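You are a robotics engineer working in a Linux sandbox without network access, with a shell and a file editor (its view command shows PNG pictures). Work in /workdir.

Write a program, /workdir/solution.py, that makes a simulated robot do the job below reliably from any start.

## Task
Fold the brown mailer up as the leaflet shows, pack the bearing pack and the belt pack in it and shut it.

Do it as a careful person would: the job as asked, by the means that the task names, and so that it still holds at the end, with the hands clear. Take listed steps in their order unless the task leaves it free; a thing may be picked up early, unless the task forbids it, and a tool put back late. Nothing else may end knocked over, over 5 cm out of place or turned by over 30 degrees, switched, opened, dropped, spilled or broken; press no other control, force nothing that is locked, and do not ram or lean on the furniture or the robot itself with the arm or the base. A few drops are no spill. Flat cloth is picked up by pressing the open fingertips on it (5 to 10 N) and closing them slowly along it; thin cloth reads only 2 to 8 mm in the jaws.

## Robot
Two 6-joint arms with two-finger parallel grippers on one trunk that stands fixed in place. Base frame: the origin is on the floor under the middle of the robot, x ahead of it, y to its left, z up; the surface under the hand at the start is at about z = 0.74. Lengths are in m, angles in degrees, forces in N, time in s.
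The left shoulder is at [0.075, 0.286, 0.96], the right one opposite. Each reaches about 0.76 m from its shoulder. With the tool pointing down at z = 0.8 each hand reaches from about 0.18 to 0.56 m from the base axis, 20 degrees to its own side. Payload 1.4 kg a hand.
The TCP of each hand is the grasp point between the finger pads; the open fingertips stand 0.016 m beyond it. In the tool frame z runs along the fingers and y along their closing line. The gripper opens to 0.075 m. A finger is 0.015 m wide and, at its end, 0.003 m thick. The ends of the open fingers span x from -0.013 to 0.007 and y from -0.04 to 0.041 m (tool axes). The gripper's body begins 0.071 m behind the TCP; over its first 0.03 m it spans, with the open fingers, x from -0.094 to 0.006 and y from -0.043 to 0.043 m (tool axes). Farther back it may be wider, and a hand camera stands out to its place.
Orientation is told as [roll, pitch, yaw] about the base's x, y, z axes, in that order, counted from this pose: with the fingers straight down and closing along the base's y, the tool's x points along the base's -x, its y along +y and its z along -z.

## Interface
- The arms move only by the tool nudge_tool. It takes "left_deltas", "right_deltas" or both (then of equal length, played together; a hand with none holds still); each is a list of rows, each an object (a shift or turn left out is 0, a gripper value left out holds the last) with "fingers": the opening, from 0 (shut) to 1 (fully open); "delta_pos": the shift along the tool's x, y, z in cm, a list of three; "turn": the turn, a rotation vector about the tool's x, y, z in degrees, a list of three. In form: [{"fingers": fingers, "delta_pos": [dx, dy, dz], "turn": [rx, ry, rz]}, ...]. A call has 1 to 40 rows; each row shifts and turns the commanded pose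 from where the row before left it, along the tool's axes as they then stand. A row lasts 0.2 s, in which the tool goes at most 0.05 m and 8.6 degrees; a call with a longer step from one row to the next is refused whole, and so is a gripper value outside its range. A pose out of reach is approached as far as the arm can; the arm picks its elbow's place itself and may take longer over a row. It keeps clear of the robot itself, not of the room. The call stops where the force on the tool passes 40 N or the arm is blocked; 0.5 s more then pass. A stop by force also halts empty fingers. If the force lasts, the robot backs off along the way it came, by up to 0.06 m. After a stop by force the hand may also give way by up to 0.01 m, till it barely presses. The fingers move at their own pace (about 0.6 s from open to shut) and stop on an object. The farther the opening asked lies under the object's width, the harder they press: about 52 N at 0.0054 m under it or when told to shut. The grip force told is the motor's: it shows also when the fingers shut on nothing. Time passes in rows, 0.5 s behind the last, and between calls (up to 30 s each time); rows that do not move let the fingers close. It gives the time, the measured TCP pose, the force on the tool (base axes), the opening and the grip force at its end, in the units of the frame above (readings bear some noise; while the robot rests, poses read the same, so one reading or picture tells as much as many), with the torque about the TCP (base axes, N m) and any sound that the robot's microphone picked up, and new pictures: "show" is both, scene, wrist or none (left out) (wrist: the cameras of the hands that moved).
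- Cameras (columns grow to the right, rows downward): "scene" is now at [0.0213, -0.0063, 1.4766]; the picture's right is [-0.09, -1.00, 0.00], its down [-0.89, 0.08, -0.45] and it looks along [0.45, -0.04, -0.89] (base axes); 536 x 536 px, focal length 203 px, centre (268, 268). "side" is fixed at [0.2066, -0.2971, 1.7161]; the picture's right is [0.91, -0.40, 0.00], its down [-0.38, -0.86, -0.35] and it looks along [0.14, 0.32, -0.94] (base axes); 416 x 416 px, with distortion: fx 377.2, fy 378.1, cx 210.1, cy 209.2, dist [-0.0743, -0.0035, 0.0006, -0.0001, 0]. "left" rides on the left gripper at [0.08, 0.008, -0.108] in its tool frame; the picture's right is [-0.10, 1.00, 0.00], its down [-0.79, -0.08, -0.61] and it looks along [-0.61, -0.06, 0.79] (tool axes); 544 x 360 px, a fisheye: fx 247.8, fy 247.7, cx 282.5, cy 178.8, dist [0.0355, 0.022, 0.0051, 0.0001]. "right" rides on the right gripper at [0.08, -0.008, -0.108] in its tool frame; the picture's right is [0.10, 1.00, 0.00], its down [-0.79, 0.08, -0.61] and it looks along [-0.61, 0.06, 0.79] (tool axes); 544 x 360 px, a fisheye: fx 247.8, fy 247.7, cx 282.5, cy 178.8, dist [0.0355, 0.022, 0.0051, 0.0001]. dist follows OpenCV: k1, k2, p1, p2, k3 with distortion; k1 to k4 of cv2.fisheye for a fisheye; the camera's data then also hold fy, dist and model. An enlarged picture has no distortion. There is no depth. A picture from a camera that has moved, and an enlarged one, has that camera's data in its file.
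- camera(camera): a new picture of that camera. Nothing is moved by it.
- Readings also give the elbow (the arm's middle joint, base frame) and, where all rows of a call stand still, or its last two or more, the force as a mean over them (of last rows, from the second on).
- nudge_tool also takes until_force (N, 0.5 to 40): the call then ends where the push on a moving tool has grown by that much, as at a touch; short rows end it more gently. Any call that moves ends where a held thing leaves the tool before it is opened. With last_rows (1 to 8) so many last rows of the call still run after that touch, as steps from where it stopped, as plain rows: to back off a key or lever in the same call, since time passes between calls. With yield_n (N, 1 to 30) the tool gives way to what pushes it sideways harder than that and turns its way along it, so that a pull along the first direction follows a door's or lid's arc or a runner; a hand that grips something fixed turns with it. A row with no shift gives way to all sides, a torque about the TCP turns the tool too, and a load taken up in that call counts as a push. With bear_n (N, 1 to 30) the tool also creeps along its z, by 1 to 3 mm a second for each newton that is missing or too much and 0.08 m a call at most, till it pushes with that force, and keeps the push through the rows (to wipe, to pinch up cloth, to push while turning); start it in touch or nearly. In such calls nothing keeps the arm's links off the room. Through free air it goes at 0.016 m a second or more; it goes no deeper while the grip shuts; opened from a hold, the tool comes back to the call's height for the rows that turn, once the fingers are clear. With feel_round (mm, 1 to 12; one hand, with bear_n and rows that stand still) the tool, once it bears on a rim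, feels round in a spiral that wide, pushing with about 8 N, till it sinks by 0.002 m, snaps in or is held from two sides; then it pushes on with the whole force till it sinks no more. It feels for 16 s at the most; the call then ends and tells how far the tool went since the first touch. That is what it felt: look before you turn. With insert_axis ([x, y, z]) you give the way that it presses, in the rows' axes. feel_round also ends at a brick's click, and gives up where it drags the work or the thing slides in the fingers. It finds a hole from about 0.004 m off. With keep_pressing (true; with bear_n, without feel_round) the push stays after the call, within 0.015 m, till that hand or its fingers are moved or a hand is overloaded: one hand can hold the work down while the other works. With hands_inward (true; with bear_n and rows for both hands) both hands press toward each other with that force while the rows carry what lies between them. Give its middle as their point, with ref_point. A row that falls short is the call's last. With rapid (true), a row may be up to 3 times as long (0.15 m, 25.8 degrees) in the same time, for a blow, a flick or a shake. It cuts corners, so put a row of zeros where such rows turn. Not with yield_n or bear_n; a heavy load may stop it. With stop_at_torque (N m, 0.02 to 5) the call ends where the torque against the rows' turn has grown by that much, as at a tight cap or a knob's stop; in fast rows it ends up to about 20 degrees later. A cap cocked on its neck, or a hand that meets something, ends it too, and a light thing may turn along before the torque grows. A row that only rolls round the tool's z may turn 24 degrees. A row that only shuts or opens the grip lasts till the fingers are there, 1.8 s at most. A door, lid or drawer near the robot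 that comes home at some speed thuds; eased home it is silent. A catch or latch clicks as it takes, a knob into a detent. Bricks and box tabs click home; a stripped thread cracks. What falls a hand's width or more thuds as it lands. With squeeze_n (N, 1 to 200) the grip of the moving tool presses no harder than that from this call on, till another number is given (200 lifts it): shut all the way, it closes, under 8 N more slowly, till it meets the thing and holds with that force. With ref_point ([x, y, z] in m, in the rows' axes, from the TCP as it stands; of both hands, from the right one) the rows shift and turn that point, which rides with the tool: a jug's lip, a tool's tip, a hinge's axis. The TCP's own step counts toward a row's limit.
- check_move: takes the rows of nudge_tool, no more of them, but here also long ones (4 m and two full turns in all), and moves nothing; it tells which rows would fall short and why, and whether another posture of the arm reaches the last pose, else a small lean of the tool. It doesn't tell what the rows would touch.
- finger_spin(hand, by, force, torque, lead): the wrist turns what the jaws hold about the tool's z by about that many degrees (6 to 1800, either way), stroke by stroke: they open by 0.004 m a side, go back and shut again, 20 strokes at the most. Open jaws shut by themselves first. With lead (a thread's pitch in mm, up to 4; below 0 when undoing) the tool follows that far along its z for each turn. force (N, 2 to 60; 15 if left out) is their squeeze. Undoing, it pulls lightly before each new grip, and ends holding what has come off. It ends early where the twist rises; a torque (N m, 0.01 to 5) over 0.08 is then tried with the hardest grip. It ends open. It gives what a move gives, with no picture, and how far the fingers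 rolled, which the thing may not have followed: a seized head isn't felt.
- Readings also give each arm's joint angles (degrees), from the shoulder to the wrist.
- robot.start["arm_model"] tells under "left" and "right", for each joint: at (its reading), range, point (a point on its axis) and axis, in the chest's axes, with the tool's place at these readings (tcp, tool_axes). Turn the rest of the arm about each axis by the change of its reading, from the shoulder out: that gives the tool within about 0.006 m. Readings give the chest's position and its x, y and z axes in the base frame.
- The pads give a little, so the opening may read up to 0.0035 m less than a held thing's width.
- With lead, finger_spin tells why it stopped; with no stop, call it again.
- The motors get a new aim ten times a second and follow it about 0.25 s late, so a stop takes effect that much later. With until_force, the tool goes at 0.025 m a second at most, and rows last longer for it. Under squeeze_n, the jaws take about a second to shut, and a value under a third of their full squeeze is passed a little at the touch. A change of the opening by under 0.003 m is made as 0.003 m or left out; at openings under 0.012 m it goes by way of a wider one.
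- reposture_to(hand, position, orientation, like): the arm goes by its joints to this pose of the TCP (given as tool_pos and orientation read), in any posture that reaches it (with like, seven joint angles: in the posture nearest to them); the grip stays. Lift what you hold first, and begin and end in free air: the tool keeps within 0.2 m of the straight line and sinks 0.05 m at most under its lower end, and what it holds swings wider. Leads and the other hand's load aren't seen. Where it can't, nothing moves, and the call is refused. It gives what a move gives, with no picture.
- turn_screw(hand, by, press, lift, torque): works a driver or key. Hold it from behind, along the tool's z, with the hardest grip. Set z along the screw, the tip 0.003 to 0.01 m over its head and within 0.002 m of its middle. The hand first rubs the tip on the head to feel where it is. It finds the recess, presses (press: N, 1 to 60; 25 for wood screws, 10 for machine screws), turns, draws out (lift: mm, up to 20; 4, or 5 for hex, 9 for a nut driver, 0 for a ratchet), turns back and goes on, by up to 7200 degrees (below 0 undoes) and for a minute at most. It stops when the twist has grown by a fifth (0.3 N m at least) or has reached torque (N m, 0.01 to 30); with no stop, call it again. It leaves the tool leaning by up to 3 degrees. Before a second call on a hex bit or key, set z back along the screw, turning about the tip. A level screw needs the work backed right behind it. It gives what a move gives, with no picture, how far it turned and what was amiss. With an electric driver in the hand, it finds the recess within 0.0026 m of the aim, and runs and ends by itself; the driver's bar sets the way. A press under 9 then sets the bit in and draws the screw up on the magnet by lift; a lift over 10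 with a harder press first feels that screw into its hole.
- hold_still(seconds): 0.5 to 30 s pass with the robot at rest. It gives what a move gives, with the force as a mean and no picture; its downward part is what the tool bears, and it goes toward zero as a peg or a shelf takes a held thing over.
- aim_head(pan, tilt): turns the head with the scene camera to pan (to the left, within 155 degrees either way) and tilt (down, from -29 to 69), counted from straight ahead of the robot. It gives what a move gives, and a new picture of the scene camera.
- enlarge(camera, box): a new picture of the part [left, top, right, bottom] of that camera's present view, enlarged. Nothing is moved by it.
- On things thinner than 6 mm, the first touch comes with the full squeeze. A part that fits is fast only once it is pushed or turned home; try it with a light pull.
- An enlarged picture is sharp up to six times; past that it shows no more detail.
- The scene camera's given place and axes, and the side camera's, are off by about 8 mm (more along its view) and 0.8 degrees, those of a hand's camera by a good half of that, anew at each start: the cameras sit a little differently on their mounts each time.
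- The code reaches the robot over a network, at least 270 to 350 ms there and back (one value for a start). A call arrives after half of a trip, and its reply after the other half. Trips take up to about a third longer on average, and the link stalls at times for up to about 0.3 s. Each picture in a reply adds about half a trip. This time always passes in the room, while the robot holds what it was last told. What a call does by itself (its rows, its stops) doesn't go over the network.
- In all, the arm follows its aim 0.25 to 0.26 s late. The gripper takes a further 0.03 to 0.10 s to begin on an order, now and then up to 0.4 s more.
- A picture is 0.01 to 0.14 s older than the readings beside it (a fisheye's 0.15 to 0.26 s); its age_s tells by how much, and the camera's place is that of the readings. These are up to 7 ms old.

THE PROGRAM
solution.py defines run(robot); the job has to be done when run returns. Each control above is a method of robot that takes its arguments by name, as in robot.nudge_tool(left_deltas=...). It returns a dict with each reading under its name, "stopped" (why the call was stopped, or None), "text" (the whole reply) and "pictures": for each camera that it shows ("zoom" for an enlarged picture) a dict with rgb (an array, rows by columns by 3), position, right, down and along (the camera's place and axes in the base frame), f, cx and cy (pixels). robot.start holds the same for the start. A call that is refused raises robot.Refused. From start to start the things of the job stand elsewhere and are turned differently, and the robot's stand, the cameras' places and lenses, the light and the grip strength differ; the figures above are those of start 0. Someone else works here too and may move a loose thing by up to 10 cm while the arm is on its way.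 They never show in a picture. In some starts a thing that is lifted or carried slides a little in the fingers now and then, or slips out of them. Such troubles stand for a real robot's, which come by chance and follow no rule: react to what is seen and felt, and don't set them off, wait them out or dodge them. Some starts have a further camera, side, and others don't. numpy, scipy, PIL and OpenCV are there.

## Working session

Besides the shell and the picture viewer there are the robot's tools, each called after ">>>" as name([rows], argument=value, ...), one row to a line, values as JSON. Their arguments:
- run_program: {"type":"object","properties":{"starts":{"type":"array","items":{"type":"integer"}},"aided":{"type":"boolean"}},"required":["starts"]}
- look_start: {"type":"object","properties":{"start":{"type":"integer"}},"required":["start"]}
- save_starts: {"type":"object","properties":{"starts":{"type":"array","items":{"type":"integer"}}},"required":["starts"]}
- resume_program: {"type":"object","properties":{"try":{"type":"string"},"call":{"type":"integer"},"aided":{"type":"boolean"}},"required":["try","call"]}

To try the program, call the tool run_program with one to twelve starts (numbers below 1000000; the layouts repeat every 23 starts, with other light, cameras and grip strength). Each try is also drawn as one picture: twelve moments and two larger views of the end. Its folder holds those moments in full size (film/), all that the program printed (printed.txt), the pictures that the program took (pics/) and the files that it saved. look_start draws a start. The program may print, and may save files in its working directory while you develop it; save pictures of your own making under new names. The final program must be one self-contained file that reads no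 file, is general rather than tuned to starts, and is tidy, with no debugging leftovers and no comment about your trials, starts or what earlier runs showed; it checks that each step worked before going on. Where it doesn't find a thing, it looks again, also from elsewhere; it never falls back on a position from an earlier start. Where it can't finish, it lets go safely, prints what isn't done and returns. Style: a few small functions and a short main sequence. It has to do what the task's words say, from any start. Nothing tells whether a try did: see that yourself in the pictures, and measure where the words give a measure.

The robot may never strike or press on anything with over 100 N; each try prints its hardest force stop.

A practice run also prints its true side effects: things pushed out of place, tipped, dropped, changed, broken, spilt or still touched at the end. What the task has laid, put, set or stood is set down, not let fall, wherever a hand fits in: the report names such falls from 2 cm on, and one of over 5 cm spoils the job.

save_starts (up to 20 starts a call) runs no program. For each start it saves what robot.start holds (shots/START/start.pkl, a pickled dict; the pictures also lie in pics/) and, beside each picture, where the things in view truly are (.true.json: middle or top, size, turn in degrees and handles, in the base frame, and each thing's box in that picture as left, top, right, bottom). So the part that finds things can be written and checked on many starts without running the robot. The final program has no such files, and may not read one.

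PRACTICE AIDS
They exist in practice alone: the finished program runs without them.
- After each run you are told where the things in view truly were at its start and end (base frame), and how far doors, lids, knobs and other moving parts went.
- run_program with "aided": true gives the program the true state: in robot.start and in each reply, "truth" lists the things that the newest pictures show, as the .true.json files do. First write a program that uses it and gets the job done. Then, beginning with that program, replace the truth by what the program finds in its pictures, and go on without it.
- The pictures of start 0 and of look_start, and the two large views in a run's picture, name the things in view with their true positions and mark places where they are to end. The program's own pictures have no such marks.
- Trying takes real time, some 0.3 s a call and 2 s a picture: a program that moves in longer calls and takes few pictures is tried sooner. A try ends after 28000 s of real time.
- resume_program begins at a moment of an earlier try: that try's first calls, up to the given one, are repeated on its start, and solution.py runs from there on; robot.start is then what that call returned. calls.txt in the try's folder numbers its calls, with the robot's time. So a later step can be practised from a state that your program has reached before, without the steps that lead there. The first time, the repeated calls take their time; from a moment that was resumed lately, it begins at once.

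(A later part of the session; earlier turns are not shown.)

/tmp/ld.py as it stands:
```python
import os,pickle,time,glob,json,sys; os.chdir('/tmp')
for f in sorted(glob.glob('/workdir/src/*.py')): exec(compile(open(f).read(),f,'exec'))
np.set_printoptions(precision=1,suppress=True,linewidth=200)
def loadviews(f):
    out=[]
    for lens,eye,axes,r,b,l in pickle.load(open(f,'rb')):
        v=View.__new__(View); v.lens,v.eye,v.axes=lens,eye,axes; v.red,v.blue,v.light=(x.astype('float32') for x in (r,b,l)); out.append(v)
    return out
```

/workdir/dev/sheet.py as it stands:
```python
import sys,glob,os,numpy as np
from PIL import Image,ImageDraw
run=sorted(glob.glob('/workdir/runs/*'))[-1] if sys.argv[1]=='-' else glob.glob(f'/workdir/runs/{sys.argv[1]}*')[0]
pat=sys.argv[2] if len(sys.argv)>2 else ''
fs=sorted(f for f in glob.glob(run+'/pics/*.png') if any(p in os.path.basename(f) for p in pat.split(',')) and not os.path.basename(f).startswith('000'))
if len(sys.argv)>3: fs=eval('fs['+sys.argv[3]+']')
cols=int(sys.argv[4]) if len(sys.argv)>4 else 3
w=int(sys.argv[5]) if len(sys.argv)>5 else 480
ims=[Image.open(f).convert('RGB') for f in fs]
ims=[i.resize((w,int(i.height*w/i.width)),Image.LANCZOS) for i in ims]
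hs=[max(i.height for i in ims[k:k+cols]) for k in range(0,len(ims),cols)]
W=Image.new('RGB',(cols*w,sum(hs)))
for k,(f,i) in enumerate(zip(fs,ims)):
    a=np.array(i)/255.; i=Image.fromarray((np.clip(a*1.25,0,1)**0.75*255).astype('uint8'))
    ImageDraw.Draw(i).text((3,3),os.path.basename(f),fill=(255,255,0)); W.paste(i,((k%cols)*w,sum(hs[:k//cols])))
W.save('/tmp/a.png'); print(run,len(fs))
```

```bash
cd /workdir; cat src/20_arm.py src/47_plan.py src/70_packs.py; cat dev/clr.py
```

```text
# ---------------------------------------------------------------- the arms

LIMITS = vec([-148, 173], [-88, 118], [2, 175], [-88, 88], [2, 178], [-118, 118])
UPPER_ARM, FOREARM, FOREARM_BEND, WRIST, HAND, HAND_OFFSET, TIP = 264, 252.3, 13.76, 74, 182.3, 44, 16
MOTOR_GIVE = np.degrees(0.001 / vec(60, 60, 50, 10, 10, 10))    # degrees per N mm; this shows in the readings
WRIST_GIVE = vec(0, 0, 0, 0.0012, 0.0012, 0.0012)               # degrees per N mm; this does not
FRICTION_LAG = vec(0.28, 0.3, 0.28, 0.7, 0.75, 0.75)            # by which an unloaded joint trails its command
LOAD_FRICTION = 0.12
WEIGHTS = vec(0, 26, 20, 9.8, 9.8, 9.8)                         # what each joint carries, reckoned at the hand
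BACKLASH = 0.1
TRUNK_FRONT = 170
POINTING_DOWN = np.diag([-1.0, 1.0, -1.0])
NO_FORCE = np.zeros(3)
Way = namedtuple('Way', 'tip tool force grip', defaults=(NO_FORCE, None))


def tool(sail=0, back=0, out=0):
    """The right hand's axes in the box frame.  The fingers' slanted edge (the sail) first points along Y;
    the hand then leans back toward -Y and out toward X, and the whole is turned about Z by `sail`."""
    return spin(sail * Z) @ spin(out * Y) @ spin(back * X) @ spin(90 * Z) @ POINTING_DOWN


class Arm:
    """Kinematics of one arm, with its errors of build, and the pose that it was last told."""

    def __init__(self, side):
        self.side, self.name = side, 'right' if side == RIGHT else 'left'
        self.shoulder = vec(60, -300 * side, 960)
        self.errors = np.zeros((6, 3))      # six joint zeros, base shift and turn, camera shift and turn
        self.friction, self.going = FRICTION_LAG.copy(), np.zeros(6)
        self.as_read = self.joints = self.opening = self.command = self.aim = self.turning_point = None

    def forward(self, q):
        """The fingertips' nominal place, the tool's axes, and the joints' levers for a force at a point."""
        out = vec(cos(q[0]), self.side * sin(q[0]), 0)
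        across, pitch = np.cross(Z, out), q[1] + q[2] + q[3]

        def link(angle):
            return sin(angle) * out + cos(angle) * Z

        upper = self.shoulder + 20 * out
        elbow = upper + UPPER_ARM * link(q[1])
        fore = elbow + FOREARM * link(q[1] + q[2] - FOREARM_BEND)
        wrist = fore + WRIST * link(pitch)
        yaw_axis = self.side * link(pitch + 90)
        axes = spin(yaw_axis * (q[4] - 90)) @ np.c_[link(pitch + 90), across, link(pitch)]
        axes = axes @ spin(self.side * q[5] * Z)
        tip = wrist + HAND * axes[:, 2] + HAND_OFFSET * axes[:, 0]
        joint_axes = [self.side * Z, across, across, across, yaw_axis, self.side * axes[:, 2]]
        return tip, axes, lambda point: np.cross(joint_axes, point - np.array([self.shoulder, upper, elbow, fore, wrist, wrist]))

    def inverse(self, tip, axes):
        """The joint angles for a pose, or for an array of poses."""
        tool_x, tool_y, tool_z = np.moveaxis(axes, -1, 0)
        wrist = tip - HAND * tool_z - HAND_OFFSET * tool_x - self.shoulder
        out = unit(wrist * (1, 1, 0))
        pitch = bearing(tool_z[..., 2], dot(tool_z, out)) % 360
        yaw = np.degrees(np.arcsin(np.clip(dot(tool_z, np.cross(Z, out)), -1, 1)))
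        unrolled = cos(pitch)[..., None] * out - sin(pitch)[..., None] * Z
        roll = bearing(dot(unrolled, tool_x), -dot(unrolled, tool_y))
        r, z = dot(wrist, out) - 20 - WRIST * sin(pitch), wrist[..., 2] - WRIST * cos(pitch)
        elbow = np.degrees(np.arccos(np.clip((r * r + z * z - UPPER_ARM ** 2 - FOREARM ** 2) / (2 * UPPER_ARM * FOREARM), -1, 1)))
        lift = bearing(z, r) - bearing(UPPER_ARM + FOREARM * cos(elbow), FOREARM * sin(elbow))
        elbow += FOREARM_BEND
        return np.stack([self.side * bearing(out[..., 0], out[..., 1]), lift, elbow, pitch - lift - elbow,
                         90 - self.side * yaw, self.side * roll], -1)

    def torques(self, q, force=NO_FORCE):
        """The joints' torques from the arm's weight, and for a push of the fingertips."""
        tip, axes, levers = self.forward(q)
        return -WEIGHTS * levers(tip - axes @ vec(35, 0, 140))[:, 2], levers(tip) @ force

    def sag(self, q):
        return WRIST_GIVE * self.torques(q)[0]

    def lag(self, q, force=NO_FORCE):
        weight, push = self.torques(q, force)
        return self.friction + LOAD_FRICTION * MOTOR_GIVE * abs(weight - push)

    def pose(self, q=None, errors=None):
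        """Where the fingertips and the tool truly are at these joint readings."""
        q, errors = self.joints if q is None else q, self.errors if errors is None else errors
        tip, axes, _ = self.forward(q + errors[:2].ravel() + self.sag(q))
        tilt = spin(errors[3])
        return self.shoulder + errors[2] + tilt @ (tip - self.shoulder), tilt @ axes

    def solve(self, way):
        tilt = spin(-self.errors[3])
        q = self.inverse(self.shoulder + tilt @ (way.tip - self.shoulder - self.errors[2]), tilt @ way.tool)
        return q - self.errors[:2].ravel() - self.sag(q)

    def outline(self, way, q):
        """Outermost points of the hand, its camera and the wrist."""
        width = 37 + (self.opening if way.grip is None else way.grip) / 2
        points = [way.tip + way.tool @ vec(*point) for point in (
            (0, 0, 0), (-81, width, -86), (-81, -width, -86), (6, width, -86), (6, -width, -86), (100, 0, -128), (-HAND_OFFSET, 0, -HAND))]
        pitch = q[..., 1:4].sum(-1, keepdims=True)
        return np.array(points + [points[-1] - WRIST * (sin(pitch) * unit((points[-1] - self.shoulder) * (1, 1, 0)) + cos(pitch) * Z)])

    def margin(self, way):
        """How many degrees the joints have to spare at a pose.  A nearly straight elbow and the trunk count as limits."""
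        q = self.inverse(way.tip, way.tool)
        x, _, z = np.moveaxis(self.outline(way, q), -1, 0)
        trunk = np.minimum(np.min(x[:-2] + 0.75 * np.maximum(z[:-2] - 860, 0), 0), np.min(x[-2:] + 0.4 * np.maximum(z[-2:] - 910, 0), 0))
        return np.min([np.minimum(q - LIMITS[:, 0], LIMITS[:, 1] - q).min(-1), (q[..., 2] - FOREARM_BEND - 12) / 2, (trunk - TRUNK_FRONT) / 3], 0)

    def read(self, reading):
        axes = Rotation.from_euler('xyz', reading[self.name + '_orientation'], degrees=True).as_matrix() @ POINTING_DOWN
        self.as_read = 1000 * vec(*reading[self.name + '_tool_pos']) + TIP * axes[:, 2], axes
        self.joints = self.inverse(*self.as_read) - BACKLASH * self.going
        self.opening = 1000 * reading[self.name + '_opening']

    def steps(self, ways, pace):
        """The poses, one for each row, on straight lines through the ways."""
        steps, last = [], self.aim
        for way in ways:
            turn, swing = spin_of(last.tool.T @ way.tool), abs(self.inverse(*way[:2]) - self.inverse(*last[:2]))[:5].max()
            count = int(np.ceil(max(max(np.linalg.norm(way.tip - last.tip), 4.5 * swing) / pace, np.linalg.norm(turn) / 7,
                                    np.linalg.norm(way.force - last.force) / 4, 1)))
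            steps += [Way(last.tip + (way.tip - last.tip) * share, last.tool @ spin(turn * share),
                          last.force + (way.force - last.force) * share, way.grip)
                      for share in np.arange(1, count + 1) / count]
            last = way
        return steps

    def glide(self, way):
        """The poses, one for each row, on a straight line in joint space."""
        start, end = self.solve(self.aim), self.solve(way)
        poses = [self.pose(start + (end - start) * share) for share in np.linspace(0, 1, 9)]
        count = 1 + int(8 * max(max(np.linalg.norm(b[0] - a[0]) / 44, np.linalg.norm(spin_of(a[1].T @ b[1])) / 7.8)
                                for a, b in zip(poses, poses[1:])))
        return [Way(*self.pose(start + (end - start) * i / count), grip=way.grip) for i in range(1, count)] + [way]

    def rows(self, steps):
        """Rows for the steps, each with the state after it.  The command leads each joint by its friction
        and by what the soft joint gives under the step's force."""
        rows, (point, axes), going, turning_point = [], self.command, self.going, self.turning_point
        for step in steps:
            q = self.solve(step)
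            moving = (abs(q - turning_point) > 0.3) | ((q - turning_point) * going > 0)
            going, turning_point = np.where(moving, np.sign(q - turning_point), going), np.where(moving, q, turning_point)
            told = q + going * self.lag(q, step.force) + (MOTOR_GIVE + WRIST_GIVE) * self.torques(q, step.force)[1]
            tip, new_axes, _ = self.forward(np.clip(told, LIMITS[:, 0] + 1, LIMITS[:, 1] - 1))
            shift, turn = (tip - TIP * new_axes[:, 2] - point) @ axes, spin_of(axes.T @ new_axes)
            share = 1 / max(1, np.linalg.norm(shift) / 49, np.linalg.norm(turn) / 8.5)
            point, axes = point + axes @ shift * share, axes @ spin(turn * share)
            row = {'delta_pos': list(shift * share / 10), 'turn': list(turn * share)}
            rows.append((row if step.grip is None else {**row, 'fingers': step.grip / 75}, ((point, axes), step, going, turning_point)))
        return rows

    def learn_lag(self, travel):
        """After a move through free air, notes how far the joints that moved have stayed behind."""
        point, axes = self.command
        behind = self.inverse(point + TIP * axes[:, 2], axes) - self.joints
        self.friction += 0.3 * np.clip(behind * self.going - self.lag(self.joints), -0.5, 0.5) * (travel * self.going > 1.5)


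# ---------------------------------------------------------------- choosing where to work

Method = namedtuple('Method', 'work side suits', defaults=(None,))
Frames = namedtuple('Frames', 'origin axes')
ENOUGH, AMPLE = 4, 8


def stacked(boxes):
    return Frames(np.array([box.origin for box in boxes]), np.array([box.axes for box in boxes]))


def frames_at(cell, places, turns):
    """Frames on the table at the places, with their X along the turns."""
    return Frames(np.c_[places.real, places.imag, np.full(len(places), cell.box.origin[2])],
                  Rotation.from_rotvec(np.angle(turns)[:, None] * Z).as_matrix())


def frame_of(frames, index):
    return Box(frames.origin[index], bearing(*frames.axes[index, :2, 1]))


def rehearse(method):
    """Some of the ways that a method sends the hand at work and its helper."""
    hands = Rehearsal(method.side), Rehearsal(-method.side)
    method.work(*hands)
    return [(hand.side, way) for hand in hands for way in hand.ways[::-max(1, len(hand.ways) // 16)] + hand.ways[:1]]


def comfort(cell, method, frames):
    """For each of some places of the mailer, how much the hands have to spare in a method, in degrees or 3 mm."""
    table = cell.table
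    worst = method.suits(table, frames) if method.suits else np.full(len(frames.origin), 20.0)
    for side, way in rehearse(method):
        left = np.flatnonzero(worst > -10)
        arm, way = cell.arms[side], placed(Frames(frames.origin[left], frames.axes[left]), side, way)
        points = arm.outline(way, arm.inverse(way.tip, way.tool))
        room = np.minimum(table.room(flat(points), points[..., 2] - cell.box.origin[2]).min(0), table.from_end(flat(points[-2:])).min(0) - 65)
        worst[left] = np.min([worst[left], arm.margin(way), room / 3], 0)
    return worst


def best_method(cell, methods):
    """The method that the hands can do best where the mailer lies now, and its comfort."""
    comforts = [comfort(cell, method, stacked([cell.box]))[0] for method in methods]
    return methods[np.argmax(comforts)], max(comforts)


def best_place(cell, jobs):
    """A place for the mailer that serves the first job and many of the next, and is not far to go.  Also tells how many."""
    table, box = cell.table, cell.box
    depth, along, turn = (part.ravel() for part in np.meshgrid(np.arange(5, 330, 10), np.arange(100, 800, 20), np.arange(-180, 180, 10)))
    origins, turns = (table.edge + depth + 1j * (table.end + along)) * table.inward, table.inward * np.exp(1j * np.radians(turn - 90))
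    centres = origins + turns * flat(box.middle())
    free = (np.min([room_for(cell, centres + turns * point) for point in footprint(box)], 0) > 16) & (table.depth(centres) > 45)
    frames, distance = frames_at(cell, origins[free], turns[free]), way_to_go(centres[free], turns[free], box)
    best, worst, left = (-np.inf, None, 0), np.full(free.sum(), 14.0), np.arange(free.sum())
    for count, job in enumerate(jobs, 1):
        some = Frames(frames.origin[left], frames.axes[left])
        worst[left] = np.minimum(worst[left], np.max([comfort(cell, method, some) for method in job.methods], 0))
        left = left[worst[left] > (ENOUGH if count == 1 else AMPLE - 1)]
        if not len(left):
            break
        scores = 150 * count + 40 * worst[left] - distance[left]
        index = left[scores.argmax()]
        best = max(best, (scores.max(), index, count))
    if not best[2]:
        raise Failed('there is no place on the table where both hands reach the mailer')
    return frame_of(frames, best[1]).changed(folds=box.folds), best[2]


def carry_toward(cell, goal):
    """Takes the mailer by its front wall and slides it toward the goal, as far as the better hand can."""
    shift = np.r_[(goal.origin - cell.box.origin)[:2], wrap(goal.heading - cell.box.heading)]
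    frames = [cell.box.changed(share * shift) for share in np.linspace(0, 1, 13)]
    paths = {side: [placed(frame, side, ON_FRONT_WALL) for frame in frames] for side in SIDES}
    spare = {side: np.minimum.accumulate([cell.arms[side].margin(way) for way in paths[side]]) for side in SIDES}
    side = max(SIDES, key=lambda side: np.clip(spare[side], 0, AMPLE).sum())
    count = max(1, (spare[side] > 1).sum())
    hold_front_wall(Hand(cell, side), 0)
    cell.move(side, *paths[side][:count], pace=15)
    cell.box = frames[count - 1]
    release_front_wall(Hand(cell, side))
    cell.track()


def bring_within_reach(cell, jobs):
    """Moves the mailer, if need be, to where the first job can be done, and returns the method for it."""
    if best_method(cell, jobs[0].methods)[1] < ENOUGH:
        goal, count = best_place(cell, jobs)
        for stroke in range(20):
            least = np.minimum.accumulate([best_method(cell, job.methods)[1] for job in jobs[:count]])
            if least[-1] > ENOUGH + 1 or least[0] > ENOUGH and (stroke > 8 or way_to_go(*centre_and_turn(cell.box), goal) < 20):
                break
            (carry_toward if cell.box.folds.get('front', 0) > 60 else drag_toward)(cell, goal)
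        else:
            raise Failed('the mailer could not be brought to its place')
    return best_method(cell, jobs[0].methods)[0]


# ---------------------------------------------------------------- the packs
# A pack is gripped across its width, with the hand leaning along its length.

LEANS = (0, 20, 38)


def over_pack(lean, height, grip=None):
    return Way(vec(0, 0, height), tool(90, lean), grip=grip)


def reach_down(lean):
    return lambda hand, helper=None: hand.move(over_pack(lean, 70, OPEN), over_pack(lean, 8))


def grasp_frame(cell, name, side, lean):
    """The pack's frame, turned end for end if that suits the hand better, and the hand's comfort there."""
    frames = [cell.packs[name].changed((0, 0, turn)) for turn in (0, 180)]
    comforts = comfort(cell, Method(reach_down(lean), side), stacked(frames))
    return frames[comforts.argmax()], comforts.max()


def find_packs(cell, views, names):
    """Notes where those of the named packs lie that the views show.  Tells whether they showed all."""
    found = {name: next(filter(None, (sight_pack(view, PACKS[name], cell.box.origin[2]) for view in views)), None) for name in names}
    for name in filter(found.get, names):
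        cell.packs[name] = found[name]
        cell.table.clear(flat(found[name].origin), 70)
    return all(found.values())


def check_hold(hand, name):
    if abs(hand.arm.opening - PACKS[name].width) > 7:
        raise Failed(f'the {name} is not in the hand')


def pick_up(cell, name, side, lean):
    """Goes over the pack till the hand's camera shows it right below, and lifts it."""
    for _ in range(4):
        hand = Hand(cell, side, grasp_frame(cell, name, side, lean)[0])
        hand.fly(over_pack(lean, 70, OPEN))
        if not find_packs(cell, [cell.look_from_hand(side)], [name]):
            raise Failed(f'the {name} is not where it was')
        if np.linalg.norm(cell.packs[name].origin - hand.frame.origin) < 25:
            break
    hand = Hand(cell, side, grasp_frame(cell, name, side, lean)[0])
    hand.move(over_pack(lean, 35), over_pack(lean, 20), over_pack(lean, 3), over_pack(lean, 3), pace=12)
    hand.move(over_pack(lean, 3, SHUT), over_pack(lean, 3))
    check_hold(hand, name)
    hand.move(over_pack(lean, 40))


def set_down(hand, name, lean, height):
    """Carries the held pack over the origin of the hand's frame, at a height, and lowers it there."""
    hand.fly(over_pack(lean, height))
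    check_hold(hand, name)
    hand.move(over_pack(lean, 15), over_pack(lean, 2), over_pack(lean, 2), pace=12)
    hand.move(over_pack(lean, 2, PACKS[name].width + 12), over_pack(lean, 2))
    hand.move(over_pack(lean, 90))
    hand.cell.packs[name] = hand.frame


def put_aside(cell, name, route):
    """Moves a pack to a free spot as far as need be from the mailer's route."""
    places = flat(GRID[::5, ::5]).ravel()
    others = [abs(places - flat(pack.origin)) - 50 for other, pack in cell.packs.items() if other != name]
    places = places[(np.min([cell.table.room(places), *others], 0) > 50) & (cell.table.depth(places) > 45)]
    worth = np.minimum(abs(places[:, None] - route).min(1), 335) - 0.1 * abs(places - flat(cell.packs[name].origin))
    plans = []
    for side in SIDES:
        frames = frames_at(cell, places, side * (flat(cell.arms[side].shoulder) - places))
        for lean in LEANS:
            ease = np.minimum(comfort(cell, Method(reach_down(lean), side), frames), grasp_frame(cell, name, side, lean)[1])
            scores = np.where(ease > ENOUGH, worth + 4 * np.minimum(ease, 10) - lean / 2, -np.inf)
            plans.append((scores.max(), side, lean, frame_of(frames, scores.argmax())))
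    score, side, lean, spot = max(plans, key=lambda plan: plan[0])
    if score > abs(flat(cell.packs[name].origin) - route).min() + 20:
        pick_up(cell, name, side, lean)
        set_down(Hand(cell, side, spot), name, lean, 40)
        cell.park(side)


def make_room(cell, jobs):
    """Puts aside the packs that lie where the flat blank has to go."""
    trial, route = copy.copy(cell), [centre_and_turn(cell.box)[0]]
    trial.packs = {}
    while jobs:
        goal, count = best_place(trial, jobs)
        route.append(centre_and_turn(goal)[0])
        trial.box, jobs = goal.changed(folds={name: fold for job in jobs[:count] for name, fold in job.folds.items()}), jobs[count:]
    for name, pack in list(cell.packs.items()):
        if abs(flat(pack.origin) - np.array(route)).min() < 295:
            put_aside(cell, name, np.array(route))


exec(open('/tmp/ld.py').read())
from scipy.spatial import cKDTree, ConvexHull
def hullpts(P,sp=3):
    P=np.array(P,float); out=[]
    for s in ConvexHull(P).simplices:
        a,b,c=P[s]; n=int(max(np.linalg.norm(a-b),np.linalg.norm(a-c),np.linalg.norm(b-c))/sp)+1
        out+=[a+(b-a)*i/n+(c-a)*j/n for i in range(n+1) for j in range(n+1-i)]
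    return np.unique(np.round(np.array(out)/2)*2,axis=0)
def boxp(x,y,z): return [(a,b,c) for a in x for b in y for c in z]
LV=[(0,-6,2),(12,-15,3),(27,-28,5),(45,-45,13),(58,-65,20),(68,-94,25),(86,-94,37)]
def lev(d,xs,t): return [(6,0,-d),(xs,0,-d),(6,t*.6,-d),(max(xs/2,-25),t,-d),(xs,min(t,3+max(d-50,0)),-d)]
FING=np.vstack([hullpts(lev(*a)+lev(*b),2.5) for a,b in zip(LV,LV[1:])])
BODY={'base':hullpts(boxp((-90,6),(-57,57),(-86,-112)),4),'cam':np.vstack([hullpts(boxp((72,104),(-22,14),(-110,-145)),4),hullpts(boxp((6,90),(-8,4),(-118,-128)),4)]),
 'wrist':hullpts([(-44+33*cos(a),33*sin(a),z) for a in range(0,360,45) for z in (-112,-215)],5)}
def parts(way,grip):
    f=np.vstack([FING+(0,grip/2,0),(FING+(0,grip/2,0))*(1,-1,1)])
    P={'tip':f[f[:,2]>-13],'finger':f[(f[:,2]<=-13)&(f[:,2]>-50)],'sail':f[f[:,2]<=-50],**BODY}
    return {k:way.tip+v@way.tool.T for k,v in P.items()}
PP={n:np.c_[(np.argwhere(STENCILS[n][::4,::4])[:,::-1]*4-600)/2.,np.zeros(STENCILS[n][::4,::4].sum())] for n in PANELS}
B0=Box((0,0,0),90)
def nm(k): return k if isinstance(k,str) else k[0].replace(' ear','E')+'RL'[k[1]<0]
def clr(way,folds,side=1,grip=None,other=None,lim=7):
    g=way.grip if grip is None else grip; P=parts(placed(B0,side,way),g or 0); out=[]
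    for n,(ax,o) in Box((0,0,0),90,folds).frames().items():
        T=cKDTree(PP[n]@ax.T+o)
        for k,p in P.items():
            d,i=T.query(p,distance_upper_bound=lim+1.5); j=d.argmin()
            if d[j]<lim+1.5: out.append(f'{k}-{nm(n)} {d[j]-1.5:.0f}')
    for k,p in P.items():
        if k not in('tip','finger') and p[:,2].min()<18: out.append(f'{k}-TABLE {p[:,2].min():.0f}')
    if other is not None:
        Q=np.vstack(list(parts(placed(B0,-side,other),other.grip or 0).values())); d=cKDTree(Q).query(np.vstack(list(P.values())),distance_upper_bound=40)[0].min()
        if d<40: out.append(f'HANDS {d:.0f}')
    return ', '.join(out)
def both(kind,v): return {(kind,1):v,(kind,-1):v}
from scipy.ndimage import distance_transform_edt
DM={n:(distance_transform_edt(~STENCILS[n])/2).astype('float32') for n in PANELS}
def thin(p,sp): return p[np.unique(np.round(p/sp).astype(int),axis=0,return_index=True)[1]]
FT=thin(FING,4); BT=thin(np.vstack(list(BODY.values())),7)
def gap(way,folds,skip=(),grip=None,dmin=0,frames=None):
    """least distance of the right hand (beyond dmin from the tip) to the card and the table"""
    g=(way.grip if grip is None else grip) or 0; f=FT[FT[:,2]<=-dmin]+(0,g/2,0); P=way.tip+np.vstack([f,f*(1,-1,1),BT])@way.tool.T
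    best=(P[len(f)*2:,2].min()-12,'table')
    for n,(ax,o) in (frames or Box((0,0,0),90,folds).frames()).items():
        if n in skip: continue
        L=(P-o)@ax; u,v=np.clip(L[:,:2]*2+600.5,0,1199).astype(int).T
        best=min(best,(float(np.hypot(DM[n][v,u],L[:,2]).min()-1.5),nm(n)))
    return best
ARMS={s:Arm(s) for s in SIDES}
for a in ARMS.values(): a.opening=0
def reach(way,side=1,box=Box((420,0,740),0)): return float(ARMS[side].margin(placed(box,side,way)))
```

```bash
cd /workdir; ls runs/058_start0/pics | tail -8; cat dev/hook.py
```

```text
262_zoom.json
262_zoom.png
264_zoom.json
264_zoom.png
266_zoom.json
266_zoom.png
268_zoom.json
268_zoom.png
# ================================================================ dev harness
import pickle, base64, time
np.set_printoptions(precision=1, suppress=True, linewidth=220)
LOG = open('log.txt', 'w')
def log(*a): print(*a, file=LOG, flush=True)
SHORT = {'front wall': 'front', 'back wall': 'back', 'tuck flap': 'tuck', 'lid': 'lid'}
for _s, _n in ((1, 'right'), (-1, 'left')):
    SHORT.update({f'{_n} {a}': (b, _s) for a, b in (('front ear', 'front ear'), ('back ear', 'back ear'), ('lid wing', 'wing'), ('outer wall', 'outer'), ('wall top', 'rim'), ('inner wall', 'inner'))})
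def nm(k): return k if isinstance(k, str) else k[0].replace(' ear', 'E') + 'RL'[k[1] < 0]
class Spy:
    def __init__(s, robot, n=0): s.r = robot; s.start = robot.start; s.Refused = robot.Refused; s.n = n; s.folds = {}; s.things = {}; s.cell = None; s.t = 0; s.pics = []; s.shown = {}
    def __getattr__(s, k):
        def call(**kw):
            r = getattr(s.r, k)(**kw); s.n += 1; s.t = r.get('t', s.t)
            ex = [l for l in r['text'].split('\n') if re.search('sound|short|heard|click|thud|slip|left the', l)]
            if ex or r['stopped']: log('  !!', s.n, r['stopped'], ex)
            t = r.get('truth')
            if t and r.get('pictures'):
                now = {}
                for e in (t['things'] if isinstance(t, dict) else t):
                    n = e['name'].replace('brown mailer ', ''); s.things[n] = e
                    if n in SHORT: now[SHORT[n]] = e['now']
                was = dict(s.shown); s.shown.update({k: v for k, v in now.items() if abs(v - was.get(k, 0)) > 1.5}); s.folds.update(now); m = s.things.get('brown mailer')
                if m: log(f'  [{s.n}] TRUE', *(pose if (pose := (m['centre'], m['yaw'] + 90, 'tilt', m['tilt'])) != s.__dict__.get('pose') and not setattr(s, 'pose', pose) else ()), ' '.join(f'{nm(k)}={v:.0f}' for k, v in sorted(now.items(), key=str) if abs(v - was.get(k, 0)) > 1.5 or k in ('back',)))
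                s.pics.append((s.n, dict(s.folds), now, copy.deepcopy({k: v for k, v in s.things.items() if k not in SHORT})))
            return r
        return call
_play = Cell.play
def play(self, steps, **kw):
    _play(self, steps, **kw)
    if VERBOSE:
        for side in steps:
            if self.arms[side].aim.tip[2] > 925 and self.arms[side].aim.tip[0] < 230: continue
            a = self.arms[side]; b = self.box or Box((0, 0, 740), 90); t = a.pose()[0]
            log(f'{self.robot.n} {self.robot.t:.0f}s {a.name[0]} aim', b.local(a.aim.tip).round(0), 'err', (t - a.aim.tip) @ b.axes, 'F', (vec(*self.reading[a.name + '_force']) @ b.axes).round(0), f'o {a.opening:.1f}', f'g {self.reading[a.name + "_grasp_force"]:.0f}' * (a.opening > 1 and self.reading[a.name + "_grasp_force"] > 3))
Cell.play = play
VERBOSE = True
def cheat(cell): cell.box = cell.box.changed(folds={k: v for k, v in cell.robot.folds.items() if abs(v) > 2.5})
def plain(o):
    if isinstance(o, Way): return ('Way', tuple(o))
    if isinstance(o, Box): return ('Box', o.origin, o.heading, o.folds)
    if isinstance(o, dict): return ('dict', {k: plain(v) for k, v in o.items()})
    return ('raw', o)
def unplain(o): return Way(*o[1]) if o[0] == 'Way' else Box(*o[1:]) if o[0] == 'Box' else {k: unplain(v) for k, v in o[1].items()} if o[0] == 'dict' else o[1]
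def save(cell, name):
    st = dict(n=cell.robot.n, arms={s: {k: plain(v) for k, v in a.__dict__.items()} for s, a in cell.arms.items()}, head=(cell.head.lens, cell.head.told),
              cell={k: plain(v) for k, v in cell.__dict__.items() if k not in ('robot', 'reading', 'arms', 'head', 'sightings', 'table')},
              table=cell.table and cell.table.__dict__, folds=cell.robot.folds)
    pickle.dump(st, open(f'ck_{name}.pkl', 'wb')); pickle.dump(cell.robot.pics, open('truths.pkl', 'wb')); log(f'== checkpoint {name} call {cell.robot.n} t {cell.robot.t:.0f}')
def begin(robot):
    if STATE is None: return Cell(Spy(robot))
    import zlib
    st = pickle.loads(zlib.decompress(base64.b64decode(STATE))); cell = Cell.__new__(Cell); cell.robot = Spy(robot, st['n']); cell.robot.folds = st['folds']; cell.reading = robot.start; cell.sightings = []; cell.sounds = []
    cell.arms = {s: Arm(s) for s in SIDES}
    for s in SIDES: cell.arms[s].__dict__.update({k: unplain(v) for k, v in st['arms'][s].items()})
    cell.__dict__.update({k: unplain(v) for k, v in st['cell'].items()})
    cell.box.folds = {k: v for k, v in cell.box.folds.items() if abs(v) > 2.5 or k == 'lid'}; cell.box.heading = wrap(cell.box.heading)
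    cell.head = View.__new__(View); cell.head.lens, cell.head.told = st['head']; cell.head.arm = None
    cell.table = None
    if st['table']: cell.table = Table.__new__(Table); cell.table.__dict__.update(st['table'])
    return cell
def shot(cell, at=(0, 20, 40), r=230): return cell.look(cell.box.point(at), r)
_track = Cell.track
def track(self, *names):
    was = self.box.folds; _track(self, *names); b = self.box
    log('  seen', b.origin, f'{b.heading:.1f}', ' '.join(f'{nm(k)}={v:.0f}' for k, v in b.folds.items() if k in names or abs(v - was.get(k, 0)) > 4))
Cell.track = track
```

```bash
cd /workdir; tail -32 runs/058_start0/log.txt | cut -c1-200; ls runs/058_start0/*.pkl; python3 dev/sheet.py 058 zoom -3: 3 500; cat dev/mk.py; sed -n 1,200p src/50_setup.py
```

```text
  [190] TRUE [0.381, 0.07, 0.742] -1.0 tilt 0 back=70 front=85 innerL=8 outerL=15 rimL=10
191 519s l aim [-245.  -20.   40.] err [ 0.5 -0.1  0.9] F [ 5. -4.  2.] o 0.0 
  [192] TRUE [0.38, 0.07, 0.742] -1.0 tilt 0 back=70 innerL=1 outerL=33 rimL=1
193 521s l aim [-225.  -10.  115.] err [-2.2  2.2  5.8] F [-2.  1. -1.] o 0.0 
  [194] TRUE [0.38, 0.071, 0.742] -1.0 tilt 0 back=70
  seen [381.8  64.6 740.3] -0.9 outerL=34
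195 525s l aim [-185.   86.   70.] err [ 2.1 -2.  -0.5] F [ 1. -8.  1.] o 0.0 
196 530s l aim [-185.   82.   76.] err [-1.1 -3.6 -2.4] F [-3.  7. -2.] o 0.0 
197 532s l aim [-225.  -10.  115.] err [-1.8 -0.6 -2.8] F [-3.  6. -2.] o 0.0 
  [198] TRUE [0.38, 0.071, 0.742] 0.0 tilt 0 back=86
  seen [381.7  65.  740.3] -0.8 back=87
199 539s l aim [-91. -10.  97.] err [1.5 0.7 0.5] F [-2.  0. -5.] o 0.0 
  [200] TRUE backEL=90 frontEL=90 innerL=4 outerL=90 rimL=5
201 544s l aim [-84. -10.  45.] err [-5.9 -8.5 -7.9] F [-0.  1.  7.] o 74.8 
  [202] TRUE back=85 innerL=23 outerL=88 rimL=95
203 547s l aim [-73. -10.  28.] err [-0.3 -0.3  1. ] F [-4. -5.  5.] o 39.2 
  [204] TRUE [0.38, 0.072, 0.741] 0.0 tilt 0 back=85 innerL=43
== checkpoint loose call 204 t 547
205 548s l aim [-75. -10.  24.] err [-3.3  0.4  1.2] F [-5. -5.  3.] o 29.2 
  [206] TRUE [0.38, 0.072, 0.742] 0.0 tilt 0 back=85 innerL=57
  !! 207 stopped in row 2 (left hand): the held thing left the tool; the commanded pose is now the measured one ['stopped in row 2 (left hand): the held thing left the tool; the commanded pose is now 
207 551s l aim [-80. -10.  24.] err [-3.5  0.8  1.9] F [-0.  0. -0.] o 20.0 
  [208] TRUE [0.38, 0.072, 0.741] 0.0 tilt 0 back=85 innerL=89 rimL=76
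  !! 209 stopped in row 2 (left hand): the held thing left the tool; the commanded pose is now the measured one ['stopped in row 2 (left hand): the held thing left the tool; the commanded pose is now 
209 554s l aim [-83. -10.  24.] err [-2.6  1.   1.5] F [ 0.  0. -0.] o 12.8 
  [210] TRUE [0.381, 0.071, 0.742] 0.0 tilt 0 back=85 innerL=109 outerL=90 rimL=70
== checkpoint snug call 210 t 554
211 556s l aim [-85. -10.  24.] err [-2.   0.5  1.2] F [ 3.  4. -3.] o 12.8 
  [212] TRUE back=85 innerL=105 rimL=75
  !! 213 None ['heard: click, click']
213 558s l aim [-85. -10.  24.] err [ -4.2 -14.   -6.9] F [1. 1. 4.] o 8.8 g 52
  [214] TRUE [0.378, 0.073, 0.742] 0.0 tilt 0 back=86 innerL=100 rimL=80
runs/058_start0/ck_j4.pkl
runs/058_start0/ck_j5.pkl
runs/058_start0/ck_j6.pkl
runs/058_start0/ck_loose.pkl
runs/058_start0/ck_pre4.pkl
runs/058_start0/ck_pre5.pkl
runs/058_start0/ck_pre6.pkl
runs/058_start0/ck_snug.pkl
runs/058_start0/truths.pkl
/workdir/runs/058_start0 3
"""python3 dev/mk.py experiment.py [RUN checkpoint] -> solution.py (dev build)"""
import sys,glob,base64,zlib,pickle
src=''.join(open(f).read() for f in sorted(glob.glob('/workdir/src/*.py')))
state='None'
if len(sys.argv)>2:
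    run=glob.glob(f'/workdir/runs/{sys.argv[2]}*')[-1]; raw=open(f'{run}/ck_{sys.argv[3]}.pkl','rb').read()
    state=repr(base64.b64encode(zlib.compress(raw)).decode()); print('resume',run.split('/')[-1],'call',pickle.loads(raw)['n'])
out=src+open('/workdir/dev/hook.py').read()+f'\nSTATE = {state}\n'+open('/workdir/dev/common.py').read()+open(sys.argv[1]).read()
compile(out,'solution.py','exec'); open('/workdir/solution.py','w').write(out)
if len(sys.argv)>2:
    import os,types,traceback; os.chdir('/tmp'); g={}; exec(compile(out,'solution.py','exec'),g)
    import numpy as np,itertools; BP=np.array(list(itertools.product((-90,6),(-57,57),(-86,-112)))+list(itertools.product((72,104),(-22,22),(-110,-145)))); lowest=[99]
    worst=[99,None]; said=[]
    def play(self,steps,**kw):
        for s,st in steps.items():
            a=self.arms[s]
            for w in st:
                m=a.margin(w)
                low=(w.tip+BP@w.tool.T)[:,2].min()-740
                if low<lowest[0]: lowest[:]=round(low),a.name,self.box.local(w.tip).round()
                if m<worst[0]: worst[:]=m,(a.name,self.box.local(w.tip).round())
            a.aim=st[-1]; a.joints=a.solve(a.aim)
            g_=[w.grip for w in st if w.grip is not None]
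            if g_: a.opening=g_[-1]
    def check(self,side,ways):
        for w in ways:
            m=self.arms[side].margin(w)
            if m<2 and not said.append(1) and len(said)<5: print('UNREACHABLE',self.arms[side].name,self.box.local(w.tip).round(),self.arms[side].solve(w).round(), 'line',[f.lineno for f in traceback.extract_stack() if f.filename=='solution.py'])
    C=g['Cell']; C.play=play; C.check_reach=check; C.look=C.overview=C.track=C.look_from_hand=lambda *a,**k:None; g['drag_toward']=lambda c,goal:setattr(c,'box',Box_(goal.origin,goal.heading,c.box.folds)); Box_=g['Box']; g['find_packs']=lambda *a:True; g['save']=g['J']=g['check_hold']=lambda *a,**k:None; g['Arm'].learn_lag=lambda *a:None
    try: g['run'](types.SimpleNamespace(start={},Refused=Exception))
    except Exception: print('DRY:',traceback.format_exc()[-500:])
    print('dry run: worst margin %.0f'%worst[0],worst[1],'lowest body',lowest)
# ---------------------------------------------------------------- getting ready

def find_blank(cell):
    """Finds the flat blank from the head, turning the head to other directions if need be."""
    for pan in (None, -10, -50, 30):
        if pan is not None:
            cell.head = View(cell.robot.aim_head(pan=pan, tilt=62)['pictures']['scene'])
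        share, box = search_mailer(cell.overview(), Box((400, 0, 740), 0))
        if share > 0.5:
            view = cell.look(box.point(MIDDLE), 270)
            sighting = sight_blank(view, box)
            if sighting:
                cell.sightings.append((box, view, *sighting))
                return recalibrate(cell)
    raise Failed('the flat mailer was not found')


def recalibrate(cell):
    last = cell.sightings[-1][0]
    cell.head_errors, cell.box = adjust(cell.sightings, cell.arms, cell.head_errors, 740)
    cell.sightings = [(cell.box if box is last else box, *rest) for box, *rest in cell.sightings]
    for arm in cell.arms.values():
        arm.aim = Way(*arm.pose())


LOOKOUTS = [((50, -50, 140), tool(0, 0, 0)), ((110, -20, 120), tool(10, 0, 35)), ((70, 10, 110), tool(90, 35, 0)),
            ((50, -70, 120), tool(55, 0, -15)), ((30, -70, 130), tool(-5, 30, 0))]


def calibrate(cell, side, lookouts):
    """Looks at the blank from the hand in several postures and fits the arm's errors.  Returns the views."""
    arm, views = cell.arms[side], []
    toward = (cell.box.point(MIDDLE) - arm.shoulder) * (1, 1, 0)
    spot = arm.shoulder + unit(toward) * np.clip(np.linalg.norm(toward) - 30, 360, 450)
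    frame = Box((*spot[:2], cell.box.origin[2]), bearing(*toward[:2]) - 40 * side)
    for point, axes in lookouts:
        Hand(cell, side, frame).fly(Way(vec(*point), axes, grip=OPEN))
        views.append(cell.look_from_hand(side))
        sighting = sight_blank(views[-1], cell.box)
        if sighting:
            cell.sightings.append((cell.box, views[-1], *sighting))
            if sum(view.arm is arm for _, view, *_ in cell.sightings) == 1:
                recalibrate(cell)
    cell.park(side)
    recalibrate(cell)
    return views


def get_ready(cell):
    for side in SIDES:
        cell.repose(side)
    find_blank(cell)
    views = calibrate(cell, RIGHT, LOOKOUTS) + calibrate(cell, LEFT, LOOKOUTS)
    views = [view.correct(view.arm.errors) for view in views] + [cell.overview()]
    cell.table = Table(views, cell.box)
    find_packs(cell, views, PACKS)
```

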